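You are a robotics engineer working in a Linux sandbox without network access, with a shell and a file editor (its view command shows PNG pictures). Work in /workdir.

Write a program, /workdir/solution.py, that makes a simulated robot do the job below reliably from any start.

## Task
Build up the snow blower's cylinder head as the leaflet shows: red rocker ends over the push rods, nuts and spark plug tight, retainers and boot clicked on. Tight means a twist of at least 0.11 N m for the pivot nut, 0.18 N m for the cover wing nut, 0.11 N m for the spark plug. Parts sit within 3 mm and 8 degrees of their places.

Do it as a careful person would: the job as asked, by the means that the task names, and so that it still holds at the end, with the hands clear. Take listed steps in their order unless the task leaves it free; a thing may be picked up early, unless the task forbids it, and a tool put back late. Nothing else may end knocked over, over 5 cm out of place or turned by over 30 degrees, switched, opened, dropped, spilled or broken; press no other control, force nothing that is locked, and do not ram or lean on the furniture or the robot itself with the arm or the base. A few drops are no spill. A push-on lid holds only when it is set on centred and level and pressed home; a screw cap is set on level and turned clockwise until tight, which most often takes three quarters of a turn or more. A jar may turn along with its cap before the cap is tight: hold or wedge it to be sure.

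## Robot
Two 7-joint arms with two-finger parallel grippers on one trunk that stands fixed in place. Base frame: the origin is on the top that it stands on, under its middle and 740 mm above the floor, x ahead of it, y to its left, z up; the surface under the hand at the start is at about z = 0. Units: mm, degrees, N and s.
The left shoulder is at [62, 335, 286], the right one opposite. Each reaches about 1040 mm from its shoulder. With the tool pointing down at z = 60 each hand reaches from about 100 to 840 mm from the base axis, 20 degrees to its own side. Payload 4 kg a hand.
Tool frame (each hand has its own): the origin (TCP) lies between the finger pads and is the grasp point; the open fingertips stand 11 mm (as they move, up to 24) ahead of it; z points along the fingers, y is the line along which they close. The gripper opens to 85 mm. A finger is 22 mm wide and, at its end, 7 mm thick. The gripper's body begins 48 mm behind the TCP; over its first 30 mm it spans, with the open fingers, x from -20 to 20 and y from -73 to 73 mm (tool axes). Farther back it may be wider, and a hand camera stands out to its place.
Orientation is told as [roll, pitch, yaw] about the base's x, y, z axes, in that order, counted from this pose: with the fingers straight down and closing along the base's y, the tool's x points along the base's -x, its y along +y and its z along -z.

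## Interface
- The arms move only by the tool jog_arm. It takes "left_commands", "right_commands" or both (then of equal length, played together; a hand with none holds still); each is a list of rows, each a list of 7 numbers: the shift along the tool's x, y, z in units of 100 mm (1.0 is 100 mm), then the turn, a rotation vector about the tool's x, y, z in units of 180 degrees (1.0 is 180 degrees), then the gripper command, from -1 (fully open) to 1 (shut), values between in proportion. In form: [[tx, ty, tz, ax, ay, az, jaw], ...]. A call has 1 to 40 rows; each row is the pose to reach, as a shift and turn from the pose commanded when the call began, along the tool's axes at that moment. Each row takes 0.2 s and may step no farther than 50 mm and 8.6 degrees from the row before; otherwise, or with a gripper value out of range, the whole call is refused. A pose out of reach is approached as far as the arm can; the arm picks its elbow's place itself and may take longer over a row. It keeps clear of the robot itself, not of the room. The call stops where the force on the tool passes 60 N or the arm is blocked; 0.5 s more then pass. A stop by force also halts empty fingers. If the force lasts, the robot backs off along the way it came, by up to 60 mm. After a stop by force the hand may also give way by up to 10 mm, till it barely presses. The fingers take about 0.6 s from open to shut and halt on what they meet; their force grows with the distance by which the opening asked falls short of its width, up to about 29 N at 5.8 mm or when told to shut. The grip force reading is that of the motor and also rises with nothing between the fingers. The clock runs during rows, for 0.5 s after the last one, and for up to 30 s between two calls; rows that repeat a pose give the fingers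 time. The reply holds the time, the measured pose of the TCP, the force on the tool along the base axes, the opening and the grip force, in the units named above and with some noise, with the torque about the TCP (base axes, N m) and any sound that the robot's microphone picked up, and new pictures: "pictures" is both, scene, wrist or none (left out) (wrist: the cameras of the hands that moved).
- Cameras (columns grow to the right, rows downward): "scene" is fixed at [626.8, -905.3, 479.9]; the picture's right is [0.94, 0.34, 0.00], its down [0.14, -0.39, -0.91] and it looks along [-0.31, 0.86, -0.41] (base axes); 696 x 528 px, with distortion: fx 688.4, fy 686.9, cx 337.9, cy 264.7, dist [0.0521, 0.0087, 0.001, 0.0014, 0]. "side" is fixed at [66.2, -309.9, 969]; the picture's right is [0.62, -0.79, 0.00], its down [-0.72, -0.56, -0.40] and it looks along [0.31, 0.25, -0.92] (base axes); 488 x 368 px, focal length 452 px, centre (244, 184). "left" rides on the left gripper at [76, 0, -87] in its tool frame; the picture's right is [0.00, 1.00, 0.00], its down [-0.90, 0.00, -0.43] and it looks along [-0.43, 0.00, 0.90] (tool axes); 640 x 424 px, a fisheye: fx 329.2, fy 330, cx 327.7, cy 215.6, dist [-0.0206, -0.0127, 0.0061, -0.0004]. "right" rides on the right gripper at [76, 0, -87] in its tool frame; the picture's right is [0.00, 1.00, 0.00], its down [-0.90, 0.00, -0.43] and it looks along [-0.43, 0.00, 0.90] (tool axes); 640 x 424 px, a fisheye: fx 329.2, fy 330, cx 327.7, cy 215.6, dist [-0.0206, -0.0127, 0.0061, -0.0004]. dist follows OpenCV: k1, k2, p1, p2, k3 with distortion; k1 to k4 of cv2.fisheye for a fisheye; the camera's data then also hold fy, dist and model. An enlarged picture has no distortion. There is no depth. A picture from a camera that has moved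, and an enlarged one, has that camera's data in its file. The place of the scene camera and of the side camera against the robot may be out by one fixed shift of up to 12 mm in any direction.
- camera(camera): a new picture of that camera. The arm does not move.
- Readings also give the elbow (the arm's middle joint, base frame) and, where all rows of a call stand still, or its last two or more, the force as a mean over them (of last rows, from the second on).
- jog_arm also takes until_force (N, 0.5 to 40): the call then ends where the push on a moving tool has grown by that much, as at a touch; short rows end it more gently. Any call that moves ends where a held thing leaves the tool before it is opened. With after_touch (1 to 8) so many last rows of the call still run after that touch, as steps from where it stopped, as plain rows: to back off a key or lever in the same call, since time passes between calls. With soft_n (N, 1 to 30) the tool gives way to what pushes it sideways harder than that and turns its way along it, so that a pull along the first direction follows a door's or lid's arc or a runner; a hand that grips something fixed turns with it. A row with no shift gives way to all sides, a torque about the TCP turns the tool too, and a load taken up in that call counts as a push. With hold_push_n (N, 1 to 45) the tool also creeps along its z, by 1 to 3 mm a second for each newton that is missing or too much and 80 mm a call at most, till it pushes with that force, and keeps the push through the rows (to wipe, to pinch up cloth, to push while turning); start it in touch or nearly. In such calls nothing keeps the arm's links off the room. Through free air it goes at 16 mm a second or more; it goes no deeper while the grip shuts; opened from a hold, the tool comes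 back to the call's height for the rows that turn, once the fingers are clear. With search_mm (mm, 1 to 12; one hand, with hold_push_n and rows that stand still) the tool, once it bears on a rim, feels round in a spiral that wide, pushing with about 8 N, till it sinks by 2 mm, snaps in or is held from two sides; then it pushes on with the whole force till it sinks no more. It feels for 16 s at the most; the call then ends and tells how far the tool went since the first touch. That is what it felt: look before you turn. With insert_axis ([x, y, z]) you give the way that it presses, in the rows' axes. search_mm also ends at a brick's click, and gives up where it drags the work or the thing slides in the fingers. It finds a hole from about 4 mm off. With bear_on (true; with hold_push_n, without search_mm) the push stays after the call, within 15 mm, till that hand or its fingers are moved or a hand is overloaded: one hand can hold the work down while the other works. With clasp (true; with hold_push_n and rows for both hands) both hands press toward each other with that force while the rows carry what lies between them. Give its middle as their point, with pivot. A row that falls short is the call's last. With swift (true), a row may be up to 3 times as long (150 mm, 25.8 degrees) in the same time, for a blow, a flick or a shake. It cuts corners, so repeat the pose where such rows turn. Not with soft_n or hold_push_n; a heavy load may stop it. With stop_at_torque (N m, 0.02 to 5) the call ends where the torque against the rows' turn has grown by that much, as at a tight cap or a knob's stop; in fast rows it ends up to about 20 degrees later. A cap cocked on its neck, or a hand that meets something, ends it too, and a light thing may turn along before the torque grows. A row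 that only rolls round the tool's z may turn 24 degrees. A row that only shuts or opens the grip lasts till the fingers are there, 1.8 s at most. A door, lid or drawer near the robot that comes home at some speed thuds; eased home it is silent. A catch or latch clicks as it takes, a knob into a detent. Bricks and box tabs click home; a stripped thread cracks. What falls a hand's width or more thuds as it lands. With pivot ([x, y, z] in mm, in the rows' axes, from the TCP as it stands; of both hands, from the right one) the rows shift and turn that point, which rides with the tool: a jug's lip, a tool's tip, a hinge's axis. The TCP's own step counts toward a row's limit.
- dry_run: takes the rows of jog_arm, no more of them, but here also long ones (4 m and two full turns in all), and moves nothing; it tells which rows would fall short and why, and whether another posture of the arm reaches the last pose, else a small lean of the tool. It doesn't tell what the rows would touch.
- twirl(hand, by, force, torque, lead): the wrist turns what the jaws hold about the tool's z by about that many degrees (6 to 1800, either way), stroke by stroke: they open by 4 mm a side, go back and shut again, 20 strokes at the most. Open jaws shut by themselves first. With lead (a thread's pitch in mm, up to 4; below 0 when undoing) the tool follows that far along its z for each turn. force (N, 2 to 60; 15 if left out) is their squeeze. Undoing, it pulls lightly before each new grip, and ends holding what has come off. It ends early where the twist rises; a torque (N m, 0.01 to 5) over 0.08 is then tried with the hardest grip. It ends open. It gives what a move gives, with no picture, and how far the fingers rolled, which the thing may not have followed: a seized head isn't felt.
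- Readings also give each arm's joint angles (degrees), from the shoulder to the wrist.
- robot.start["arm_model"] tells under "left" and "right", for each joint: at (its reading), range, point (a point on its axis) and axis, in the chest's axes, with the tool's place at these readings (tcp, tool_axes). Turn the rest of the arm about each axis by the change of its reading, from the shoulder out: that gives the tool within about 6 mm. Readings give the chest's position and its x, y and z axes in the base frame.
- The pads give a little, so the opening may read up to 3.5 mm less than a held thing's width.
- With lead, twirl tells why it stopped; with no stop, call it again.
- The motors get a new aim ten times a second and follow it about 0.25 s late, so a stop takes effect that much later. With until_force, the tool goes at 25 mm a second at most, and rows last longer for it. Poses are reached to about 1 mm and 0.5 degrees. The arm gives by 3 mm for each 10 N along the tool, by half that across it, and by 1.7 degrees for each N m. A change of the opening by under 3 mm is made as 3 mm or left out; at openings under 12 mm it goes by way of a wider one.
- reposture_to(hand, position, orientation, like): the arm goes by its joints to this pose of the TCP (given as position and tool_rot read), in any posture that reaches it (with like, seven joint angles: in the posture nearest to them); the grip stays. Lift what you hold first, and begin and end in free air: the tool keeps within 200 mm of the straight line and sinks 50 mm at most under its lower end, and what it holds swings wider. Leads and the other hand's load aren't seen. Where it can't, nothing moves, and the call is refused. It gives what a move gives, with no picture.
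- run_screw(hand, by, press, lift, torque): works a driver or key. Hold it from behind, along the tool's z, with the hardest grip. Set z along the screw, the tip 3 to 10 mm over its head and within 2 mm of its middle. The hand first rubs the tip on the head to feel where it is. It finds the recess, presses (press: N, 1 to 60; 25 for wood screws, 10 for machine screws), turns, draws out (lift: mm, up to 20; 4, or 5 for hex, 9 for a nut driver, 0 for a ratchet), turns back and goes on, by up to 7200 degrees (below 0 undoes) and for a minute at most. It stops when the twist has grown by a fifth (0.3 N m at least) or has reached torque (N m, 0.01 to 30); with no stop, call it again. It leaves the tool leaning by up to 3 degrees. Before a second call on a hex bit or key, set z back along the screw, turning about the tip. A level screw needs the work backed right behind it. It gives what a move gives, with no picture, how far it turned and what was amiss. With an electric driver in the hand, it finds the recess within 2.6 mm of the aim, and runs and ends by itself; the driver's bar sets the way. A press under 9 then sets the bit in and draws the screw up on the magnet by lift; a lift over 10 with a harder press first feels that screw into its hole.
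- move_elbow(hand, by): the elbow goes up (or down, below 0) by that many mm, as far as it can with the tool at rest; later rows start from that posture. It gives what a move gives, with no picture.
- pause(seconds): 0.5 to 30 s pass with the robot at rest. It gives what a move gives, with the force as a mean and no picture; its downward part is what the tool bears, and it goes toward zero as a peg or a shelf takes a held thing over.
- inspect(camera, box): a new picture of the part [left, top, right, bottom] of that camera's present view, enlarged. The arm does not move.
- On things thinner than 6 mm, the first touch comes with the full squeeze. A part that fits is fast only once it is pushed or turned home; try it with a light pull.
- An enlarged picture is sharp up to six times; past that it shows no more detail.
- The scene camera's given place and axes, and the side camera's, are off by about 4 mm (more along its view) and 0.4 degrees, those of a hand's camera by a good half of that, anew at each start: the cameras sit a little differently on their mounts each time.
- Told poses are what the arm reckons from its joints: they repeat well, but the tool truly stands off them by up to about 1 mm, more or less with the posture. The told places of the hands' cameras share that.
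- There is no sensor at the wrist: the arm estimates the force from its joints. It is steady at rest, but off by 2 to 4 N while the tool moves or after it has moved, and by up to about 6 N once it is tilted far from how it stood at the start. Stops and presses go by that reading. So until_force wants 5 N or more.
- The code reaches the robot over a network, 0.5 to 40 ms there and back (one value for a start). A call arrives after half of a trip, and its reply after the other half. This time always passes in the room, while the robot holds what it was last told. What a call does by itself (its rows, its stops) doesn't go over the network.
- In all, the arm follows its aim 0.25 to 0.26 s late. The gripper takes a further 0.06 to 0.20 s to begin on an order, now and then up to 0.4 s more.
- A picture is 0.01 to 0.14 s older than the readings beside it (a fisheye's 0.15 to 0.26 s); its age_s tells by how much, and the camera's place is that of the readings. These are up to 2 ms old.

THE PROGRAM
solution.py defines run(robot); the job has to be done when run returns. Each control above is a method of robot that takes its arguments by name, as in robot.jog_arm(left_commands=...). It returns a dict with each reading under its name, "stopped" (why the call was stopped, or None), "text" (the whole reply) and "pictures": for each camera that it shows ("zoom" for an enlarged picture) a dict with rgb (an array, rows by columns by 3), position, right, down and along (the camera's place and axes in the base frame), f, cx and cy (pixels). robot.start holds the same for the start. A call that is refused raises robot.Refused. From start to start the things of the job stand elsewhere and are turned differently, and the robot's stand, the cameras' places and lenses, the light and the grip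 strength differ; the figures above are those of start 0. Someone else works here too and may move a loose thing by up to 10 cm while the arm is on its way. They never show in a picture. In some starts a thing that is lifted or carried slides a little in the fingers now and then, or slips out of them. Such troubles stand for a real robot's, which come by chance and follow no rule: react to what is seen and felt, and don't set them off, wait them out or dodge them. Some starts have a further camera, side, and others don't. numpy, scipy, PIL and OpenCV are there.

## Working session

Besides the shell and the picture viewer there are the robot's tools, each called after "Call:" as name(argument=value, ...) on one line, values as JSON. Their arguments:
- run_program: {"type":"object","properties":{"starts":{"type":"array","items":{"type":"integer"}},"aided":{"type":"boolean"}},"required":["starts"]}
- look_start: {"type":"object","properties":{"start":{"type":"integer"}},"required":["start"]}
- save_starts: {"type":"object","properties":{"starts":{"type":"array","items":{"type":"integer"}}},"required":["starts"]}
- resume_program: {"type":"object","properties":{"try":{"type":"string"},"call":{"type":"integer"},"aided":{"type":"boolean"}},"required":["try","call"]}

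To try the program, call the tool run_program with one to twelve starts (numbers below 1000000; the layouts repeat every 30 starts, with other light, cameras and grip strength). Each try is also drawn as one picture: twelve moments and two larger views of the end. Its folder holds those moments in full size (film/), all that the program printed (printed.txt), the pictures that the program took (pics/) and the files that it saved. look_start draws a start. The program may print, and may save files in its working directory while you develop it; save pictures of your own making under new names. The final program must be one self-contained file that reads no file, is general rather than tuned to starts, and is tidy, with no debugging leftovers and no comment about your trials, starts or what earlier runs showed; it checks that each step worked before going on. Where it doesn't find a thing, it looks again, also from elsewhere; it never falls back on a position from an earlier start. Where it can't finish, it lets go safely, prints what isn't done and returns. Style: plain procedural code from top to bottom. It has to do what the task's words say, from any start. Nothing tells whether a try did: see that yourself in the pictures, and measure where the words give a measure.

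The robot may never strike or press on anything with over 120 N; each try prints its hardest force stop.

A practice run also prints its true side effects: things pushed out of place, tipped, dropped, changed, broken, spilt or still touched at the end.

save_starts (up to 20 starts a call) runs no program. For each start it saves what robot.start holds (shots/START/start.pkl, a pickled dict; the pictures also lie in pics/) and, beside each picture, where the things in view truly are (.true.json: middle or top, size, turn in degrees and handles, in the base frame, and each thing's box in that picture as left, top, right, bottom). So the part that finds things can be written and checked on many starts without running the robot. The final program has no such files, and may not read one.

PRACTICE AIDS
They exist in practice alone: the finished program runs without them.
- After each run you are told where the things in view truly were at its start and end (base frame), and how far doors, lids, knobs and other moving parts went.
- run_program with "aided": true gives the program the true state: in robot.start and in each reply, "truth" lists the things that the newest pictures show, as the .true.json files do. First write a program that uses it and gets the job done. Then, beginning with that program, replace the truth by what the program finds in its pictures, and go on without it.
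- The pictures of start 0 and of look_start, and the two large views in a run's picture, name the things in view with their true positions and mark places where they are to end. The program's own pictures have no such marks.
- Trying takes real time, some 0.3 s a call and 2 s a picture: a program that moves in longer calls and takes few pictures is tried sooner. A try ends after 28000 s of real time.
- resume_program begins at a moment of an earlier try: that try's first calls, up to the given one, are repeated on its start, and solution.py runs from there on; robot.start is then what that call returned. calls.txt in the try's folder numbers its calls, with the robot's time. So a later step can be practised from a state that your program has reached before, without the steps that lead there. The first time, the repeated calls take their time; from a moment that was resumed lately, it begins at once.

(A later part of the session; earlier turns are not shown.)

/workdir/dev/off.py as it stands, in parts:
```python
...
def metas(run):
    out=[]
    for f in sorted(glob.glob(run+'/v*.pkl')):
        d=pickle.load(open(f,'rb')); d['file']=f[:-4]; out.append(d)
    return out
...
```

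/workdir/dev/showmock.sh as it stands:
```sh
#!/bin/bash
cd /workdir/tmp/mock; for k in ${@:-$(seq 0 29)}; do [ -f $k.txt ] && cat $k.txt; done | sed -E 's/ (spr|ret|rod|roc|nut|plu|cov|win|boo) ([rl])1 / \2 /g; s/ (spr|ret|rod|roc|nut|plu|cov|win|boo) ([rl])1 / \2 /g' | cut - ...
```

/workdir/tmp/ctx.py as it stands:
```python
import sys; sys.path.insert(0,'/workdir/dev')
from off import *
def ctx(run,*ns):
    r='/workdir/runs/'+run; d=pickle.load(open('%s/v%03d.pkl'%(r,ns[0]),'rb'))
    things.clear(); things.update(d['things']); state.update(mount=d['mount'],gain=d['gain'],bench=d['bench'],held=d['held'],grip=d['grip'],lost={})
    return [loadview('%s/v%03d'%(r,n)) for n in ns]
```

Call:
run_program(starts=[90,92,96,99,100,106,108,109,112,119], aided=true)

```text
start 90: the program ran to its end; ended at 114 s after 53 calls; force stops 0; side effects: none; picture: runs/024_start90/film.png
truly, at the start (base frame, mm): cylinder head middle [354.0, -170.0, 72.0], turned -45.0 degrees; valve spring middle [139.0, -81.0, 11.0], turned -70.0 degrees; push rod middle [187.0, 110.0, 45.0], turned -45.0 degrees; rocker arm middle [182.0, 60.0, 19.0], turned 59.0 degrees; valve spring middle [183.0, -112.0, 11.0], turned 39.0 degrees; push rod middle [301.0, -4.0, 45.0], turned -45.0 degrees; rocker arm middle [289.0, 56.0, 15.0], turned -103.0 degrees; valve cover middle [522.0, -390.0, 52.0], turned -99.0 degrees; spring retainer middle [81.0, 17.0, 16.0], turned 26.0 degrees; pivot nut middle [167.0, 132.0, 7.0], turned -173.0 degrees; spring retainer middle [214.0, -90.0, 16.0], turned -45.0 degrees; pivot nut middle [263.0, 1.0, 19.0], turned -141.0 degrees; cover wing nut middle [414.0, -341.0, 9.0], turned 160.0 degrees; spark plug middle [543.0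, -194.0, 14.0], turned 15.0 degrees; plug boot middle [495.0, -258.0, 22.0], turned 58.0 degrees; parts board middle [541.0, -329.0, 12.0], turned -45.0 degrees
truly, at the end (base frame, mm): cylinder head middle [354.0, -170.0, 72.0], turned -45.0 degrees; valve spring middle [139.0, -81.0, 11.0], turned -70.0 degrees; push rod middle [187.0, 110.0, 45.0], turned -45.0 degrees; rocker arm middle [25.0, 94.0, 8.0], turned -87.0 degrees; valve spring middle [183.0, -112.0, 11.0], turned 39.0 degrees; push rod middle [301.0, -4.0, 45.0], turned -45.0 degrees; rocker arm middle [289.0, 56.0, 15.0], turned -103.0 degrees; valve cover middle [522.0, -390.0, 52.0], turned -99.0 degrees; spring retainer middle [81.0, 17.0, 16.0], turned 26.0 degrees; pivot nut middle [167.0, 132.0, 7.0], turned -173.0 degrees; spring retainer middle [214.0, -90.0, 16.0], turned -45.0 degrees; pivot nut middle [263.0, 1.0, 19.0], turned -141.0 degrees; cover wing nut middle [414.0, -341.0, 9.0], turned 160.0 degrees; spark plug middle [543.0, -194.0, 14.0], turned 15.0 degrees; plug boot middle [495.0, -258.0, 22.0], turned 58.0 degrees; parts board middle [202.0, 11.0, 16.0], turned -45.0 degrees

start 92: the program ran to its end; ended at 469 s after 236 calls; force stops 0; side effects: none; picture: runs/024_start92/film.png
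truly, at the start (base frame, mm): cylinder head middle [441.0, -149.0, 72.0], turned -135.0 degrees; valve spring middle [107.0, -40.0, 11.0], turned -72.0 degrees; push rod middle [187.0, 110.0, 45.0], turned -45.0 degrees; rocker arm middle [201.0, 48.0, 19.0], turned -45.0 degrees; valve spring middle [221.0, -82.0, 23.0], turned 56.0 degrees; push rod middle [301.0, -4.0, 45.0], turned -45.0 degrees; rocker arm middle [292.0, 54.0, 16.0], turned 173.0 degrees; valve cover middle [582.0, -368.0, 52.0], turned -43.0 degrees; spring retainer middle [234.0, -2.0, 16.0], turned -128.0 degrees; pivot nut middle [168.0, 90.0, 19.0], turned -49.0 degrees; spring retainer middle [205.0, -129.0, 4.0], turned 26.0 degrees; pivot nut middle [293.0, -35.0, 19.0], turned 129.0 degrees; cover wing nut middle [525.0, -299.0, 21.0], turned -156.0 degrees; spark plug middle [564.0, -203.0, 9.0], turned 74.0 degrees; plug boot middle [431.0, -449.0, 10.0], turned -137.0 degrees; parts board middle [547.0, -335.0, 12.0], turned -43.0 degrees
truly, at the end (base frame, mm): cylinder head middle [441.0, -149.0, 72.0], turned -135.0 degrees; valve spring middle [420.0, -128.0, 63.0], turned -92.0 degrees; push rod middle [473.0, -133.0, 55.0], turned 54.0 degrees; rocker arm middle [417.0, -193.0, 61.0], turned 45.0 degrees; valve spring middle [372.0, -149.0, 63.0], turned 83.0 degrees; push rod middle [480.0, -237.0, 3.0], turned 130.0 degrees; rocker arm middle [483.0, -33.0, 5.0], turned -130.0 degrees; valve cover middle [582.0, -368.0, 52.0], turned -43.0 degrees; spring retainer middle [499.0, -132.0, 56.0], turned -129.0 degrees; pivot nut middle [168.0, 90.0, 19.0], turned -49.0 degrees; spring retainer middle [205.0, -129.0, 4.0], turned 26.0 degrees; pivot nut middle [480.0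, -152.0, 59.0], turned 158.0 degrees; cover wing nut middle [440.0, -123.0, 61.0], turned -42.0 degrees; spark plug middle [394.0, -173.0, 62.0], turned 114.0 degrees; plug boot middle [454.0, -176.0, 68.0], turned -139.0 degrees; leaflet middle [638.0, -42.0, 133.0], turned -45.0 degrees

start 96: the program ran to its end; ended at 366 s after 180 calls; force stops 0; side effects: head spring1 is still touched; picture: runs/024_start96/film.png
truly, at the start (base frame, mm): cylinder head middle [331.0, -349.0, 72.0], turned -115.0 degrees; valve spring middle [184.0, -257.0, 11.0], turned -151.0 degrees; push rod middle [187.0, -32.0, 45.0], turned -45.0 degrees; rocker arm middle [201.0, -93.0, 19.0], turned -45.0 degrees; valve spring middle [124.0, -208.0, 11.0], turned -69.0 degrees; push rod middle [301.0, -145.0, 45.0], turned -45.0 degrees; rocker arm middle [239.0, -131.0, 19.0], turned -45.0 degrees; valve cover middle [574.0, -539.0, 52.0], turned -148.0 degrees; spring retainer middle [79.0, -143.0, 10.0], turned 154.0 degrees; pivot nut middle [262.0, -188.0, 19.0], turned 154.0 degrees; spring retainer middle [214.0, -231.0, 16.0], turned -45.0 degrees; pivot nut middle [246.0, -29.0, 8.0], turned -46.0 degrees; cover wing nut middle [503.0, -474.0, 21.0], turned -161.0 degrees; spark plug middle [593.0, -379.0, 15.0], turned 45.0 degrees; plug boot middle [493.0, -422.0, 32.0], turned -45.0 degrees; parts board middle [541.0, -470.0, 12.0], turned -45.0 degrees
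truly, at the end (base frame, mm): cylinder head middle [331.0, -349.0, 72.0], turned -115.0 degrees; valve spring middle [184.0, -257.0, 11.0], turned -151.0 degrees; push rod middle [204.0, -281.0, 3.0], turned 144.0 degrees; rocker arm middle [263.0, -251.0, 7.0], turned 169.0 degrees; valve spring middle [235.0, -329.0, 241.0], turned -129.0 degrees; push rod middle [293.0, -348.0, 85.0], turned -95.0 degrees; rocker arm middle [239.0, -131.0, 19.0], turned -45.0 degrees; valve cover middle [574.0, -539.0, 52.0], turned -148.0 degrees; spring retainer middle [79.0, -143.0, 10.0], turned 154.0 degrees; pivot nut middle [258.0, -183.0, 19.0], turned 161.0 degrees; spring retainer middle [312.0, -312.0, 56.0], turned 107.0 degrees; pivot nut middle [246.0, -29.0, 8.0], turned -46.0 degrees; cover wing nut middle [278.0, -180.0, 24.0], turned -158.0 degrees; spark plug middle [372.0, -342.0, 63.0], turned -73.0 degrees; plug boot middle [353.0, -337.0, 88.0], turned -56.0 degrees; parts board middle [202.0, -131.0, 16.0], turned -45.0 degrees

start 99: the program ran to its end; ended at 236 s after 121 calls; force stops 0; side effects: none; picture: runs/024_start99/film.png
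truly, at the start (base frame, mm): cylinder head middle [336.0, -183.0, 72.0], turned -46.0 degrees; valve spring middle [139.0, -78.0, 11.0], turned -171.0 degrees; push rod middle [187.0, 110.0, 45.0], turned -45.0 degrees; rocker arm middle [201.0, 48.0, 19.0], turned -45.0 degrees; valve spring middle [177.0, -52.0, 23.0], turned -45.0 degrees; push rod middle [301.0, -4.0, 45.0], turned -45.0 degrees; rocker arm middle [239.0, 10.0, 19.0], turned -45.0 degrees; valve cover middle [549.0, -385.0, 52.0], turned -127.0 degrees; spring retainer middle [97.0, 6.0, 16.0], turned -51.0 degrees; pivot nut middle [136.0, 74.0, 19.0], turned -85.0 degrees; spring retainer middle [214.0, -90.0, 16.0], turned -45.0 degrees; pivot nut middle [257.0, -47.0, 19.0], turned -45.0 degrees; cover wing nut middle [450.0, -323.0, 21.0], turned -45.0 degrees; spark plug middle [467.0, -235.0, 22.0], turned -55.0 degrees; plug boot middle [432.0, -369.0, 10.0], turned -123.0 degrees; parts board middle [541.0, -329.0, 12.0], turned -45.0 degrees
truly, at the end (base frame, mm): cylinder head middle [336.0, -183.0, 72.0], turned -46.0 degrees; valve spring middle [315.0, -203.0, 63.0], turned -152.0 degrees; push rod middle [187.0, 110.0, 45.0], turned -45.0 degrees; rocker arm middle [201.0, 48.0, 19.0], turned -45.0 degrees; valve spring middle [177.0, -52.0, 23.0], turned -45.0 degrees; push rod middle [301.0, -4.0, 45.0], turned -45.0 degrees; rocker arm middle [236.0, 10.0, 19.0], turned -50.0 degrees; valve cover middle [549.0, -385.0, 52.0], turned -127.0 degrees; spring retainer middle [97.0, 6.0, 16.0], turned -51.0 degrees; pivot nut middle [136.0, 74.0, 19.0], turned -85.0 degrees; spring retainer middle [309.0, -129.0, 63.0], turned -37.0 degrees; pivot nut middle [257.0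, -47.0, 19.0], turned -45.0 degrees; cover wing nut middle [450.0, -323.0, 21.0], turned -45.0 degrees; spark plug middle [362.0, -211.0, 61.0], turned -34.0 degrees; plug boot middle [349.0, -164.0, 62.0], turned -105.0 degrees; parts board middle [202.0, 11.0, 16.0], turned -45.0 degrees

start 100: the program ran to its end; ended at 427 s after 237 calls; force stops 0; side effects: none; picture: runs/024_start100/film.png
truly, at the start (base frame, mm): cylinder head middle [303.0, -58.0, 72.0], turned 40.0 degrees; valve spring middle [105.0, -35.0, 11.0], turned 115.0 degrees; push rod middle [117.0, 180.0, 45.0], turned -45.0 degrees; rocker arm middle [92.0, 209.0, 7.0], turned -19.0 degrees; valve spring middle [80.0, 76.0, 23.0], turned -115.0 degrees; push rod middle [230.0, 67.0, 45.0], turned -45.0 degrees; rocker arm middle [168.0, 81.0, 19.0], turned -45.0 degrees; valve cover middle [500.0, -326.0, 52.0], turned -9.0 degrees; spring retainer middle [118.0, 125.0, 16.0], turned -74.0 degrees; pivot nut middle [73.0, 136.0, 19.0], turned -45.0 degrees; spring retainer middle [158.0, 151.0, 16.0], turned 78.0 degrees; pivot nut middle [225.0, 21.0, 8.0], turned 45.0 degrees; cover wing nut middle [358.0, -281.0, 14.0], turned 60.0 degrees; spark plug middle [355.0, -181.0, 9.0], turned 111.0 degrees; plug boot middle [444.0, -234.0, 22.0], turned -105.0 degrees; leaflet middle [550.0, 11.0, 133.0], turned -46.0 degrees
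truly, at the end (base frame, mm): cylinder head middle [303.0, -58.0, 72.0], turned 40.0 degrees; valve spring middle [324.0, -9.0, 62.0], turned -50.0 degrees; push rod middle [353.0, -144.0, 14.0], turned 34.0 degrees; rocker arm middle [449.0, -93.0, 5.0], turned 137.0 degrees; valve spring middle [322.0, -82.0, 63.0], turned 170.0 degrees; push rod middle [313.0, -222.0, 3.0], turned -159.0 degrees; rocker arm middle [412.0, -114.0, 7.0], turned 12.0 degrees; valve cover middle [500.0, -326.0, 52.0], turned -9.0 degrees; spring retainer middle [117.0, 124.0, 16.0], turned -74.0 degrees; pivot nut middle [322.0, -65.0, 61.0], turned -177.0 degrees; spring retainer middle [263.0, -68.0, 56.0], turned 170.0 degrees; pivot nut middle [225.0, 21.0, 8.0], turned 45.0 degrees; cover wing nut middle [277.0, -18.0, 66.0], turned 127.0 degrees; spark plug middle [350.0, -70.0, 64.0], turned 148.0 degrees; plug boot middle [299.0, -112.0, 66.0], turned 6.0 degrees; leaflet middle [550.0, 11.0, 133.0], turned -46.0 degrees

start 106: the program ran to its end; ended at 451 s after 220 calls; force stops 1, the hardest at 72 N; side effects: head base is still touched; head retainer1 is still touched; picture: runs/024_start106/film.png
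truly, at the start (base frame, mm): cylinder head middle [284.0, -211.0, 72.0], turned -137.0 degrees; valve spring middle [135.0, -70.0, 11.0], turned -116.0 degrees; push rod middle [187.0, 110.0, 45.0], turned -45.0 degrees; rocker arm middle [244.0, 85.0, 19.0], turned 46.0 degrees; valve spring middle [177.0, -52.0, 23.0], turned -45.0 degrees; push rod middle [301.0, -4.0, 45.0], turned -45.0 degrees; rocker arm middle [239.0, 10.0, 19.0], turned -45.0 degrees; valve cover middle [559.0, -342.0, 52.0], turned 138.0 degrees; spring retainer middle [101.0, 23.0, 16.0], turned -45.0 degrees; pivot nut middle [181.0, 146.0, 7.0], turned 36.0 degrees; spring retainer middle [233.0, -89.0, 16.0], turned -177.0 degrees; pivot nut middle [328.0, -17.0, 7.0], turned -82.0 degrees; cover wing nut middle [480.0, -303.0, 21.0], turned -151.0 degrees; spark plug middle [503.0, -258.0, 22.0], turned -90.0 degrees; plug boot middle [477.0, -420.0, 10.0], turned 179.0 degrees; parts board middle [541.0, -329.0, 12.0], turned -45.0 degrees
truly, at the end (base frame, mm): cylinder head middle [284.0, -211.0, 72.0], turned -137.0 degrees; valve spring middle [263.0, -249.0, 63.0], turned -146.0 degrees; push rod middle [329.0, -187.0, 59.0], turned -60.0 degrees; rocker arm middle [244.0, 85.0, 19.0], turned 46.0 degrees; valve spring middle [264.0, -189.0, 63.0], turned -159.0 degrees; push rod middle [296.0, -176.0, 85.0], turned -42.0 degrees; rocker arm middle [228.0, -240.0, 59.0], turned 119.0 degrees; valve cover middle [559.0, -342.0, 52.0], turned 138.0 degrees; spring retainer middle [101.0, 23.0, 16.0], turned -45.0 degrees; pivot nut middle [181.0, 146.0, 7.0], turned 36.0 degrees; spring retainer middle [304.0, -180.0, 144.0], turned 167.0 degrees; pivot nut middle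 [310.0, -219.0, 61.0], turned 45.0 degrees; cover wing nut middle [246.0, -245.0, 71.0], turned -73.0 degrees; spark plug middle [308.0, -156.0, 79.0], turned 117.0 degrees; plug boot middle [268.0, -268.0, 62.0], turned 105.0 degrees; parts board middle [201.0, 11.0, 16.0], turned -45.0 degrees

start 108: the program ran to its end; ended at 458 s after 208 calls; force stops 0; side effects: none; picture: runs/024_start108/film.png
truly, at the start (base frame, mm): cylinder head middle [396.0, -263.0, 72.0], turned 137.0 degrees; valve spring middle [99.0, -174.0, 11.0], turned 139.0 degrees; push rod middle [187.0, -32.0, 45.0], turned -45.0 degrees; rocker arm middle [201.0, -93.0, 19.0], turned -45.0 degrees; valve spring middle [156.0, -192.0, 23.0], turned 169.0 degrees; push rod middle [301.0, -145.0, 45.0], turned -45.0 degrees; rocker arm middle [231.0, -124.0, 19.0], turned -73.0 degrees; valve cover middle [584.0, -515.0, 52.0], turned -49.0 degrees; spring retainer middle [101.0, -118.0, 16.0], turned -45.0 degrees; pivot nut middle [141.0, -108.0, 19.0], turned 30.0 degrees; spring retainer middle [214.0, -231.0, 16.0], turned -45.0 degrees; pivot nut middle [242.0, -212.0, 19.0], turned 140.0 degrees; cover wing nut middle [513.0, -561.0, 21.0], turned -52.0 degrees; spark plug middle [465.0, -423.0, 22.0], turned -106.0 degrees; plug boot middle [428.0, -515.0, 10.0], turned -155.0 degrees; parts board middle [202.0, -131.0, 16.0], turned -45.0 degrees
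truly, at the end (base frame, mm): cylinder head middle [396.0, -263.0, 72.0], turned 137.0 degrees; valve spring middle [345.0, -242.0, 62.0], turned -141.0 degrees; push rod middle [432.0, -252.0, 68.0], turned -120.0 degrees; rocker arm middle [390.0, -305.0, 57.0], turned 42.0 degrees; valve spring middle [156.0, -192.0, 23.0], turned 169.0 degrees; push rod middle [436.0, -267.0, 85.0], turned -36.0 degrees; rocker arm middle [240.0, -348.0, 7.0], turned -137.0 degrees; valve cover middle [584.0, -515.0, 52.0], turned -49.0 degrees; spring retainer middle [101.0, -119.0, 16.0], turned -45.0 degrees; pivot nut middle [141.0, -109.0, 19.0], turned 30.0 degrees; spring retainer middle [407.0, -296.0, 63.0], turned -110.0 degrees; pivot nut middle [377.0, -206.0, 59.0], turned 113.0 degrees; cover wing nut middle [392.0, -283.0, 61.0], turned -34.0 degrees; spark plug middle [378.0, -243.0, 76.0], turned 160.0 degrees; plug boot middle [403.0, -245.0, 67.0], turned 48.0 degrees; parts board middle [202.0, -132.0, 16.0], turned -45.0 degrees

start 109: the program ran to its end; ended at 527 s after 267 calls; force stops 0; side effects: none; picture: runs/024_start109/film.png
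truly, at the start (base frame, mm): cylinder head middle [361.0, -231.0, 72.0], turned -44.0 degrees; valve spring middle [123.0, -124.0, 11.0], turned 59.0 degrees; push rod middle [187.0, 39.0, 45.0], turned -45.0 degrees; rocker arm middle [91.0, -38.0, 19.0], turned -73.0 degrees; valve spring middle [180.0, -88.0, 23.0], turned 161.0 degrees; push rod middle [301.0, -74.0, 45.0], turned -45.0 degrees; rocker arm middle [195.0, -186.0, 16.0], turned 92.0 degrees; valve cover middle [575.0, -433.0, 52.0], turned -45.0 degrees; spring retainer middle [270.0, 3.0, 10.0], turned 141.0 degrees; pivot nut middle [144.0, -5.0, 19.0], turned -45.0 degrees; spring retainer middle [283.0, -117.0, 16.0], turned 108.0 degrees; pivot nut middle [334.0, -60.0, 7.0], turned -9.0 degrees; cover wing nut middle [506.0, -510.0, 10.0], turned -145.0 degrees; spark plug middle [514.0, -280.0, 22.0], turned -152.0 degrees; plug boot middle [475.0, -506.0, 10.0], turned -99.0 degrees; parts board middle [541.0, -400.0, 12.0], turned -45.0 degrees
truly, at the end (base frame, mm): cylinder head middle [361.0, -231.0, 72.0], turned -44.0 degrees; valve spring middle [306.0, -219.0, 63.0], turned -131.0 degrees; push rod middle [382.0, -208.0, 53.0], turned -116.0 degrees; rocker arm middle [401.0, -223.0, 65.0], turned 136.0 degrees; valve spring middle [340.0, -252.0, 63.0], turned 174.0 degrees; push rod middle [326.0, -211.0, 58.0], turned 46.0 degrees; rocker arm middle [420.0, -262.0, 59.0], turned 72.0 degrees; valve cover middle [575.0, -433.0, 52.0], turned -45.0 degrees; spring retainer middle [270.0, 3.0, 10.0], turned 141.0 degrees; pivot nut middle [323.0, -227.0, 60.0], turned -128.0 degrees; spring retainer middle [361.0, -258.0, 62.0], turned -18.0 degrees; pivot nut middle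 [334.0, -59.0, 7.0], turned -9.0 degrees; cover wing nut middle [381.0, -213.0, 90.0], turned -160.0 degrees; spark plug middle [356.0, -208.0, 80.0], turned 95.0 degrees; plug boot middle [310.0, -214.0, 97.0], turned -56.0 degrees; parts board middle [201.0, -59.0, 16.0], turned -45.0 degrees

start 112: the program ran to its end; ended at 490 s after 218 calls; force stops 0; side effects: head rocker0 is still touched; picture: runs/024_start112/film.png
truly, at the start (base frame, mm): cylinder head middle [385.0, -305.0, 72.0], turned 29.0 degrees; valve spring middle [139.0, -156.0, 23.0], turned -45.0 degrees; push rod middle [187.0, -32.0, 45.0], turned -45.0 degrees; rocker arm middle [61.0, -119.0, 7.0], turned -146.0 degrees; valve spring middle [140.0, -214.0, 11.0], turned 162.0 degrees; push rod middle [301.0, -145.0, 45.0], turned -45.0 degrees; rocker arm middle [197.0, -87.0, 19.0], turned -50.0 degrees; valve cover middle [601.0, -511.0, 52.0], turned 89.0 degrees; spring retainer middle [146.0, -71.0, 16.0], turned 110.0 degrees; pivot nut middle [284.0, -79.0, 8.0], turned -40.0 degrees; spring retainer middle [334.0, -131.0, 10.0], turned -143.0 degrees; pivot nut middle [232.0, -117.0, 19.0], turned 3.0 degrees; cover wing nut middle [507.0, -432.0, 21.0], turned 65.0 degrees; spark plug middle [544.0, -597.0, 22.0], turned -150.0 degrees; plug boot middle [496.0, -562.0, 16.0], turned -106.0 degrees; parts board middle [541.0, -470.0, 12.0], turned -45.0 degrees
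truly, at the end (base frame, mm): cylinder head middle [385.0, -305.0, 72.0], turned 29.0 degrees; valve spring middle [400.0, -332.0, 63.0], turned 127.0 degrees; push rod middle [371.0, -279.0, 53.0], turned -179.0 degrees; rocker arm middle [315.0, -335.0, 223.0], turned -155.0 degrees; valve spring middle [358.0, -355.0, 63.0], turned -35.0 degrees; push rod middle [363.0, -342.0, 85.0], turned -55.0 degrees; rocker arm middle [197.0, -87.0, 19.0], turned -50.0 degrees; valve cover middle [601.0, -511.0, 52.0], turned 89.0 degrees; spring retainer middle [146.0, -71.0, 16.0], turned 110.0 degrees; pivot nut middle [284.0, -79.0, 8.0], turned -40.0 degrees; spring retainer middle [333.0, -131.0, 10.0], turned -145.0 degrees; pivot nut middle [231.0, -118.0, 19.0], turned 2.0 degrees; cover wing nut middle [507.0, -432.0, 21.0], turned 65.0 degrees; spark plug middle [544.0, -597.0, 22.0], turned -150.0 degrees; plug boot middle [496.0, -562.0, 16.0], turned -106.0 degrees; parts board middle [201.0, -131.0, 16.0], turned -45.0 degrees

start 119: the program ran to its end; ended at 470 s after 239 calls; force stops 0; side effects: none; picture: runs/024_start119/film.png
truly, at the start (base frame, mm): cylinder head middle [354.0, -170.0, 72.0], turned -45.0 degrees; valve spring middle [211.0, -11.0, 23.0], turned 81.0 degrees; push rod middle [187.0, 110.0, 45.0], turned -45.0 degrees; rocker arm middle [243.0, 50.0, 19.0], turned 173.0 degrees; valve spring middle [125.0, -28.0, 23.0], turned 103.0 degrees; push rod middle [301.0, -4.0, 45.0], turned -45.0 degrees; rocker arm middle [196.0, -112.0, 17.0], turned -86.0 degrees; valve cover middle [585.0, -369.0, 52.0], turned -43.0 degrees; spring retainer middle [169.0, 90.0, 16.0], turned -43.0 degrees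; pivot nut middle [128.0, 25.0, 19.0], turned 153.0 degrees; spring retainer middle [329.0, -20.0, 4.0], turned 47.0 degrees; pivot nut middle [264.0, -31.0, 19.0], turned 174.0 degrees; cover wing nut middle [478.0, -306.0, 21.0], turned -105.0 degrees; spark plug middle [533.0, -218.0, 22.0], turned -9.0 degrees; plug boot middle [440.0, -467.0, 10.0], turned -128.0 degrees; parts board middle [550.0, -337.0, 12.0], turned -43.0 degrees
truly, at the end (base frame, mm): cylinder head middle [354.0, -170.0, 72.0], turned -45.0 degrees; valve spring middle [333.0, -190.0, 63.0], turned 104.0 degrees; push rod middle [304.0, -180.0, 55.0], turned 44.0 degrees; rocker arm middle [419.0, -73.0, 7.0], turned -73.0 degrees; valve spring middle [403.0, -172.0, 62.0], turned 98.0 degrees; push rod middle [360.0, -228.0, 85.0], turned -2.0 degrees; rocker arm middle [376.0, -216.0, 59.0], turned -154.0 degrees; valve cover middle [585.0, -369.0, 52.0], turned -43.0 degrees; spring retainer middle [220.0, -98.0, 16.0], turned -137.0 degrees; pivot nut middle [128.0, 25.0, 19.0], turned 153.0 degrees; spring retainer middle [329.0, -20.0, 4.0], turned 47.0 degrees; pivot nut middle [307.0, -145.0, 60.0], turned -31.0 degrees; cover wing nut middle [424.0, -292.0, 9.0], turned 146.0 degrees; spark plug middle [343.0, -109.0, 64.0], turned -4.0 degrees; plug boot middle [454.0, -92.0, 10.0], turned -53.0 degrees; parts board middle [202.0, 11.0, 16.0], turned -45.0 degrees
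```

```bash
cd /workdir/tmp; ../dev/showmock.sh; python3 - <<'EOF'
from ctx import *
G=[]
for run in sorted(glob.glob('/workdir/runs/024_*')):
    M=metas(run); cur=[]
    for d in M:
        if d['tag'].startswith('drop'):
            cur.append(d)
        elif cur: G.append(cur); cur=[]
    if cur: G.append(cur)
print(len(G),[len(g) for g in G]); print(G[0][0]['truth'][:2])
pickle.dump(G,open('drops.pkl','wb'))
EOF
grep -h -E "TROUBLE|SWING|Traceback" ../runs/024_*/log.txt | sort | uniq -c
```

```text
0  r r ret r2>l1 l l l l roc r2>l1 nut r1[84] nut r1[84] plu r2>r1[296] r win r1[296] boo r3>r2>r1 t 930 pics 160 unw 3 elbow 149 {}
1  l l l ret l2>l1>l3>r2>r1(17s)~ r r roc r2>r1 r nut r3>l2>l1[84] nut l1[84] plu r3>r2>r1[296] r win r1[296] boo r2>r1 t 1098 pics 186 unw 15 elbow 199 {}
2  r r r ret l1>l3>l2>r1~ r r r r nut r1[80] nut r1[84] plu r3>r2>r1[296] r win r1[296] boo r2>r1 t 965 pics 170 unw 8 elbow 170 {}
3  r r r r r r r r nut r1[84] nut r2>r1[84] plu r3>l2>r1[296] r win r1[296] boo r2>r1 t 901 pics 156 unw 8 elbow 169 {}
4  r spr NONE>NONE(89s) !!, 'there is no way to grasp the spring') ret r2>r1>r3>r2>r1(20s)~ r r r r r nut r1[80] nut r1[80] plu l2>r1[296] r win r1[296] boo r2>r1 t 1023 pics 178 unw 8 elbow 137 {}
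5  r spr r2>l1S(20s) l l l l l l nut l1[84] nut l1[80] plu r2>r1[296] r win r1[296] boo r3>r2>r1 t 918 pics 156 unw 10 elbow 194 {'limit right q7 arrive<swing<go': 189}
6  spr l2>r1(27s) l ret l2>r1>r3>r2>r1(28s)~ l rod r1(155s) r r r nut r1[84] nut r2>r1[80] plu r3>r2>r1[296] r win r1[296] r t 1058 pics 178 unw 10 elbow 312 {'wall left arrive<drive<go<trav': 219, 'wall left arrive<drive<go<park': 312, 'wall left arrive<drive<go<acti': 287}
worlds/7
Traceback (most recent call last):
  File "/workdir/dev/mock.py", line 111, in <module>
    try: play(f)
         ~~~~^^^
  File "/workdir/dev/mock.py", line 98, in play
    tr=do_step(kind,place)
  File "/workdir/src/75_assembly.py", line 393, in do_step
    return fit_part(kind, place)
  File "/workdir/src/75_assembly.py", line 365, in fit_part
    set_down(plan["hand"], plan["place"])
    ~~~~~~~~^^^^^^^^^^^^^^^^^^^^^^^^^^^^^
  File "/workdir/src/70_handling.py", line 191, in set_down
    travel(hand, shifted(goal, Z * 40), hang(hand))
    ~~~~~~^^^^^^^^^^^^^^^^^^^^^^^^^^^^^^^^^^^^^^^^^
  File "/workdir/src/30_arms.py", line 416, in travel
    go(hand, path, goal, load)
    ~~^^^^^^^^^^^^^^^^^^^^^^^^
  File "/workdir/src/30_arms.py", line 408, in go
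    swing(hand, goal, load)
    ~~~~~^^^^^^^^^^^^^^^^^^
  File "/workdir/src/30_arms.py", line 399, in swing
    reposture(hand, above if np.allclose(joints, end) else joint_chain(hand, joints)[0], joints)
    ~~~~~~~~~^^^^^^^^^^^^^^^^^^^^^^^^^^^^^^^^^^^^^^^^^^^^^^^^^^^^^^^^^^^^^^^^^^^^^^^^^^^^^^^^^^^
  File "/workdir/src/30_arms.py", line 352, in reposture
    reply = control("reposture_to", hand=hand, position=T[:3, 3].tolist(), like=np.clip(joints, -174, 174).tolist(),
  File "/workdir/src/30_arms.py", line 19, in control
    reply = getattr(state["robot"], name)(**arguments)
  File "/workdir/dev/mock.py", line 59, in reposture_to
    s.T[hand]=pose(Rotation.from_euler('xyz',orientation,degrees=True).as_matrix()@DOWN,position); q=ik(hand,np.array(like,float),s.T[hand],20); s.t+=np.abs(q-s.q[hand]).max()/20; assert norm(q-like)<25,(q,like); s.q[hand]=q; s.unwinds+=1; return s.read()
                                                                                                                                                                                           ^^^^^^^^^^^^^^^
AssertionError: (array([ -66.85,   17.47,    4.05,  136.09,  -63.99,   63.21, -209.13]), [-69.46840061145821, 17.060481528797173, 0.872680375650184, 136.39420506031135, -63.09015953115014, 62.0035329495291, -174.0])
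8  r r ret r2>l1>l3>l2>l1~ ret r1>r3>r2>l1~ r r r r nut r2>r1[84] nut r1[80] plu r3>l2>r1[296](50s) r win r1[296] boo r2>r1 t 1220 pics 196 unw 14 elbow 167 {}
9  r spr r1(22s) ret r1(23s) r r r r r nut r1[84](21s) nut r1[84](22s) plu r2>r1[296] r win r1[296] boo r3>r2>r1 t 827 pics 152 unw 3 elbow 129 {}
worlds/10
Traceback (most recent call last):
  File "/workdir/dev/mock.py", line 111, in <module>
    try: play(f)
         ~~~~^^^
  File "/workdir/dev/mock.py", line 98, in play
    tr=do_step(kind,place)
  File "/workdir/src/75_assembly.py", line 393, in do_step
    return fit_part(kind, place)
  File "/workdir/src/75_assembly.py", line 365, in fit_part
    set_down(plan["hand"], plan["place"])
    ~~~~~~~~^^^^^^^^^^^^^^^^^^^^^^^^^^^^^
  File "/workdir/src/70_handling.py", line 191, in set_down
    travel(hand, shifted(goal, Z * 40), hang(hand))
    ~~~~~~^^^^^^^^^^^^^^^^^^^^^^^^^^^^^^^^^^^^^^^^^
  File "/workdir/src/30_arms.py", line 416, in travel
    go(hand, path, goal, load)
    ~~^^^^^^^^^^^^^^^^^^^^^^^^
  File "/workdir/src/30_arms.py", line 408, in go
    swing(hand, goal, load)
    ~~~~~^^^^^^^^^^^^^^^^^^
  File "/workdir/src/30_arms.py", line 399, in swing
    reposture(hand, above if np.allclose(joints, end) else joint_chain(hand, joints)[0], joints)
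    ~~~~~~~~~^^^^^^^^^^^^^^^^^^^^^^^^^^^^^^^^^^^^^^^^^^^^^^^^^^^^^^^^^^^^^^^^^^^^^^^^^^^^^^^^^^^
  File "/workdir/src/30_arms.py", line 352, in reposture
    reply = control("reposture_to", hand=hand, position=T[:3, 3].tolist(), like=np.clip(joints, -174, 174).tolist(),
  File "/workdir/src/30_arms.py", line 19, in control
    reply = getattr(state["robot"], name)(**arguments)
  File "/workdir/dev/mock.py", line 59, in reposture_to
    s.T[hand]=pose(Rotation.from_euler('xyz',orientation,degrees=True).as_matrix()@DOWN,position); q=ik(hand,np.array(like,float),s.T[hand],20); s.t+=np.abs(q-s.q[hand]).max()/20; assert norm(q-like)<25,(q,like); s.q[hand]=q; s.unwinds+=1; return s.read()
                                                                                                                                                                                           ^^^^^^^^^^^^^^^
AssertionError: (array([ -65.97,   18.07,    5.85,  135.65,  -56.64,   68.99, -205.55]), [-68.87522765677089, 17.589878046735418, 2.311681757080528, 136.00528443070831, -55.6590406730287, 67.8106812946123, -174.0])
11  r r r r r r r roc r2>l1 nut l1[80] nut l1[84] plu r3>r2>r1[296](35s) r win r1[296] boo r2>r1 t 921 pics 156 unw 7 elbow 164 {}
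12  r r r ret NONE>R0>r2>r1>r3>r2>r1(66s)~ r r r r nut r1[84] nut r1[84] plu NONE>R0>r3>r2>r1[296](32s) r win r1[296] boo r2>r1 t 993 pics 178 unw 9 elbow 126 {}
worlds/13
Traceback (most recent call last):
  File "/workdir/dev/mock.py", line 111, in <module>
    try: play(f)
         ~~~~^^^
  File "/workdir/dev/mock.py", line 98, in play
    tr=do_step(kind,place)
  File "/workdir/src/75_assembly.py", line 393, in do_step
    return fit_part(kind, place)
  File "/workdir/src/75_assembly.py", line 365, in fit_part
    set_down(plan["hand"], plan["place"])
    ~~~~~~~~^^^^^^^^^^^^^^^^^^^^^^^^^^^^^
  File "/workdir/src/70_handling.py", line 191, in set_down
    travel(hand, shifted(goal, Z * 40), hang(hand))
    ~~~~~~^^^^^^^^^^^^^^^^^^^^^^^^^^^^^^^^^^^^^^^^^
  File "/workdir/src/30_arms.py", line 416, in travel
    go(hand, path, goal, load)
    ~~^^^^^^^^^^^^^^^^^^^^^^^^
  File "/workdir/src/30_arms.py", line 408, in go
    swing(hand, goal, load)
    ~~~~~^^^^^^^^^^^^^^^^^^
  File "/workdir/src/30_arms.py", line 399, in swing
    reposture(hand, above if np.allclose(joints, end) else joint_chain(hand, joints)[0], joints)
    ~~~~~~~~~^^^^^^^^^^^^^^^^^^^^^^^^^^^^^^^^^^^^^^^^^^^^^^^^^^^^^^^^^^^^^^^^^^^^^^^^^^^^^^^^^^^
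  File "/workdir/src/30_arms.py", line 352, in reposture
    reply = control("reposture_to", hand=hand, position=T[:3, 3].tolist(), like=np.clip(joints, -174, 174).tolist(),
  File "/workdir/src/30_arms.py", line 19, in control
    reply = getattr(state["robot"], name)(**arguments)
  File "/workdir/dev/mock.py", line 59, in reposture_to
    s.T[hand]=pose(Rotation.from_euler('xyz',orientation,degrees=True).as_matrix()@DOWN,position); q=ik(hand,np.array(like,float),s.T[hand],20); s.t+=np.abs(q-s.q[hand]).max()/20; assert norm(q-like)<25,(q,like); s.q[hand]=q; s.unwinds+=1; return s.read()
                                                                                                                                                                                           ^^^^^^^^^^^^^^^
AssertionError: (array([ 32.34,  17.5 ,  -6.36, 135.98,  58.37,  66.74, 206.9 ]), [35.226671636352556, 16.868070305431928, -2.8796162359211834, 136.459966225323, 57.43711921234362, 65.59592707112488, 174.0])
14  r spr r2>r1(16s) r ret r2>r1>r3>l2>l1(35s)~ r r r r nut r1[84] nut r1[84] plu r3>r2>r1[296] r win r1[296] r t 1014 pics 174 unw 7 elbow 155 {}
worlds/15
Traceback (most recent call last):
  File "/workdir/dev/mock.py", line 111, in <module>
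    try: play(f)
         ~~~~^^^
  File "/workdir/dev/mock.py", line 98, in play
    tr=do_step(kind,place)
  File "/workdir/src/75_assembly.py", line 393, in do_step
    return fit_part(kind, place)
  File "/workdir/src/75_assembly.py", line 360, in fit_part
    pick_up(name, plan)
    ~~~~~~~^^^^^^^^^^^^
  File "/workdir/dev/mock.py", line 82, in pick_up
    def pick_up(name,plan): R.width=plan['grasp']['width']; _pick(name,plan)
                                                            ~~~~~^^^^^^^^^^^
  File "/workdir/src/70_handling.py", line 126, in pick_up
    travel(hand, plan["pick"]["way"][0], opening=plan["pick"]["opening"])
    ~~~~~~^^^^^^^^^^^^^^^^^^^^^^^^^^^^^^^^^^^^^^^^^^^^^^^^^^^^^^^^^^^^^^^
  File "/workdir/src/30_arms.py", line 416, in travel
    go(hand, path, goal, load)
    ~~^^^^^^^^^^^^^^^^^^^^^^^^
  File "/workdir/src/30_arms.py", line 408, in go
    swing(hand, goal, load)
    ~~~~~^^^^^^^^^^^^^^^^^^
  File "/workdir/src/30_arms.py", line 399, in swing
    reposture(hand, above if np.allclose(joints, end) else joint_chain(hand, joints)[0], joints)
    ~~~~~~~~~^^^^^^^^^^^^^^^^^^^^^^^^^^^^^^^^^^^^^^^^^^^^^^^^^^^^^^^^^^^^^^^^^^^^^^^^^^^^^^^^^^^
  File "/workdir/src/30_arms.py", line 352, in reposture
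    reply = control("reposture_to", hand=hand, position=T[:3, 3].tolist(), like=np.clip(joints, -174, 174).tolist(),
  File "/workdir/src/30_arms.py", line 19, in control
    reply = getattr(state["robot"], name)(**arguments)
  File "/workdir/dev/mock.py", line 59, in reposture_to
    s.T[hand]=pose(Rotation.from_euler('xyz',orientation,degrees=True).as_matrix()@DOWN,position); q=ik(hand,np.array(like,float),s.T[hand],20); s.t+=np.abs(q-s.q[hand]).max()/20; assert norm(q-like)<25,(q,like); s.q[hand]=q; s.unwinds+=1; return s.read()
                                                                                                                                                                                           ^^^^^^^^^^^^^^^
AssertionError: (array([  30.65,   20.61,    6.95,  137.94,  -51.23,   67.06, -199.05]), [27.697823575077923, 20.061069024799036, 3.319637927467735, 138.39821832753853, -49.964754690400696, 65.76439041986741, -174.0])
16 TIMEOUT
17  r spr r2>r1(16s) ret l1>l3>l2>r1~ r l l l r nut r1[84] nut r2>r1[84] plu r3>r2>r1[296] r win l1[296] boo l3>l2>l1(17s) t 1151 pics 182 unw 19 elbow 85 {}
18  l spr l2>r1(32s) l ret l2>r1(55s) r r r r nut l1[84] nut l2>r1[80](33s) plu r2>r1[296] r win r1[296] boo r3>l2>r1(17s) t 1017 pics 164 unw 11 elbow 319 {'wall left arrive<drive<go<trav': 218, 'wall left arrive<drive<go<park': 302, 'wall left arrive<drive<go<acti': 319}
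19  r l l ret l2>l1>l3>l2>l1(21s)~ l l l roc l2>l1 nut l1[84] nut l1[84] plu r2>r1[296] r win r2>r1[296] boo r2>r1 t 1026 pics 178 unw 18 elbow 203 {}
20  l l ret l2>l1 ret l2>r1>r3>r2>r1~ r r r r nut r1[80] nut r1[84] plu r3>r2>r1[296] r win r1[296] boo r3>l2>r1 t 1059 pics 182 unw 9 elbow 211 {}
worlds/21
Traceback (most recent call last):
  File "/workdir/dev/mock.py", line 111, in <module>
    try: play(f)
         ~~~~^^^
  File "/workdir/dev/mock.py", line 98, in play
    tr=do_step(kind,place)
  File "/workdir/src/75_assembly.py", line 393, in do_step
    return fit_part(kind, place)
  File "/workdir/src/75_assembly.py", line 365, in fit_part
    set_down(plan["hand"], plan["place"])
    ~~~~~~~~^^^^^^^^^^^^^^^^^^^^^^^^^^^^^
  File "/workdir/src/70_handling.py", line 191, in set_down
    travel(hand, shifted(goal, Z * 40), hang(hand))
    ~~~~~~^^^^^^^^^^^^^^^^^^^^^^^^^^^^^^^^^^^^^^^^^
  File "/workdir/src/30_arms.py", line 416, in travel
    go(hand, path, goal, load)
    ~~^^^^^^^^^^^^^^^^^^^^^^^^
  File "/workdir/src/30_arms.py", line 408, in go
    swing(hand, goal, load)
    ~~~~~^^^^^^^^^^^^^^^^^^
  File "/workdir/src/30_arms.py", line 399, in swing
    reposture(hand, above if np.allclose(joints, end) else joint_chain(hand, joints)[0], joints)
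    ~~~~~~~~~^^^^^^^^^^^^^^^^^^^^^^^^^^^^^^^^^^^^^^^^^^^^^^^^^^^^^^^^^^^^^^^^^^^^^^^^^^^^^^^^^^^
  File "/workdir/src/30_arms.py", line 352, in reposture
    reply = control("reposture_to", hand=hand, position=T[:3, 3].tolist(), like=np.clip(joints, -174, 174).tolist(),
  File "/workdir/src/30_arms.py", line 19, in control
    reply = getattr(state["robot"], name)(**arguments)
  File "/workdir/dev/mock.py", line 59, in reposture_to
    s.T[hand]=pose(Rotation.from_euler('xyz',orientation,degrees=True).as_matrix()@DOWN,position); q=ik(hand,np.array(like,float),s.T[hand],20); s.t+=np.abs(q-s.q[hand]).max()/20; assert norm(q-like)<25,(q,like); s.q[hand]=q; s.unwinds+=1; return s.read()
                                                                                                                                                                                           ^^^^^^^^^^^^^^^
AssertionError: (array([ 41.93,  17.31,  -5.46, 137.33,  60.35,  66.79, 205.99]), [44.545731479700315, 16.590278467031858, -2.321902407565807, 137.88443841742915, 59.339551817260265, 65.68582712622892, 174.0])
22  spr l2>r1(112s) spr l2>r1(82s) r ret r2>r1>r3>r2>r1~ r r roc l2>l1 roc l1S nut l3>l2>r1[84](23s) nut r1[84] plu r2>r1[296] r win r1[296] boo r3>r2>r1 t 1214 pics 194 unw 26 elbow 342 {'wall left arrive<drive<go<trav': 220, 'wall left arrive<drive<go<park': 342, 'wall left arrive<drive<go<acti': 342}
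23  r r ret r2>r1>r3>r2>r1~ ret r2>l1>l3>r2>r1~ r r r r nut r1[84] nut r1[84] plu r3>l2>r1[296] r win r2>r1[296] boo r2>r1 t 1135 pics 200 unw 9 elbow 173 {}
24  r spr r2>r1 r r r r r r nut r1[84] nut r3>l2>r1[84] plu r3>l2>r1[296] r win r1[296] boo r2>r1 t 986 pics 164 unw 9 elbow 172 {}
25  r r r ret r2>l1>l3>l2>r1~ r r r r nut r1[80] nut r1[84] plu r2>r1[296] r win r1[296] boo r2>r1 t 943 pics 170 unw 3 elbow 174 {}
26  r r ret r2>l1>l3>r2>r1~ ret r2>r1 r r r r nut r1[84] nut r2>r1[80] plu r3>r2>r1[296] r win r1[296] boo r3>r2>r1S t 1118 pics 186 unw 15 elbow 155 {'limit right q5 arrive<swing<go': 223}
27  r r ret r2>l1>l3>l2>r1(18s)~ ret r1>r3>l2>l1~ l l l roc l2>l1 nut l1[80] nut l1[80] plu r3>r2>r1[296] r win r1[296] boo r2>r1 t 1153 pics 196 unw 6 elbow 169 {}
28  r l ret l2>r1>r3>r2>r1~ r r r roc r2>r1 roc r3>r2>r1 nut r1[80] nut r3>r2>r1[80](16s) plu r3>r2>r1[296] r win r1[296] boo r2>r1 t 1147 pics 194 unw 11 elbow 191 {}
67 [3, 3, 3, 3, 3, 3, 3, 3, 3, 3, 3, 3, 3, 3, 3, 3, 3, 3, 3, 3, 3, 3, 3, 3, 3, 3, 3, 3, 3, 3, 3, 3, 3, 3, 3, 3, 3, 3, 3, 3, 3, 3, 3, 3, 3, 3, 3, 3, 3, 3, 3, 3, 3, 3, 3, 3, 3, 3, 3, 3, 3, 3, 3, 3, 3, 3, 3]
[{'name': 'cylinder head', 'centre': [303.0, -58.0, 72.0], 'size': [200.0, 150.0, 144.0], 'yaw': 40.0, 'tilt': 0, 'foot_top_z': [0.0, 144.0]}, {'name': 'valve spring', 'centre': [105.0, -35.0, 11.0], 'size': [20.0, 20.0, 22.0], 'yaw': 115.0, 'tilt': 0, 'foot_top_z': [0.0, 22.0]}]
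      1 SWING left [ 69.  68.  -2.   2.   3. 110.  -4.] [  67.  129.    3. -139.   -3.  191.    0.]
      1 SWING left [ 75.  67. -27.   1.  26. 111. -33.] [  73.  151.    4. -184.   -4.  213.    0.]
      2 TROUBLE the right hand was stopped on its way
      1 TROUBLE the rocker was not picked up
      2 TROUBLE there is no free way for the left hand
```

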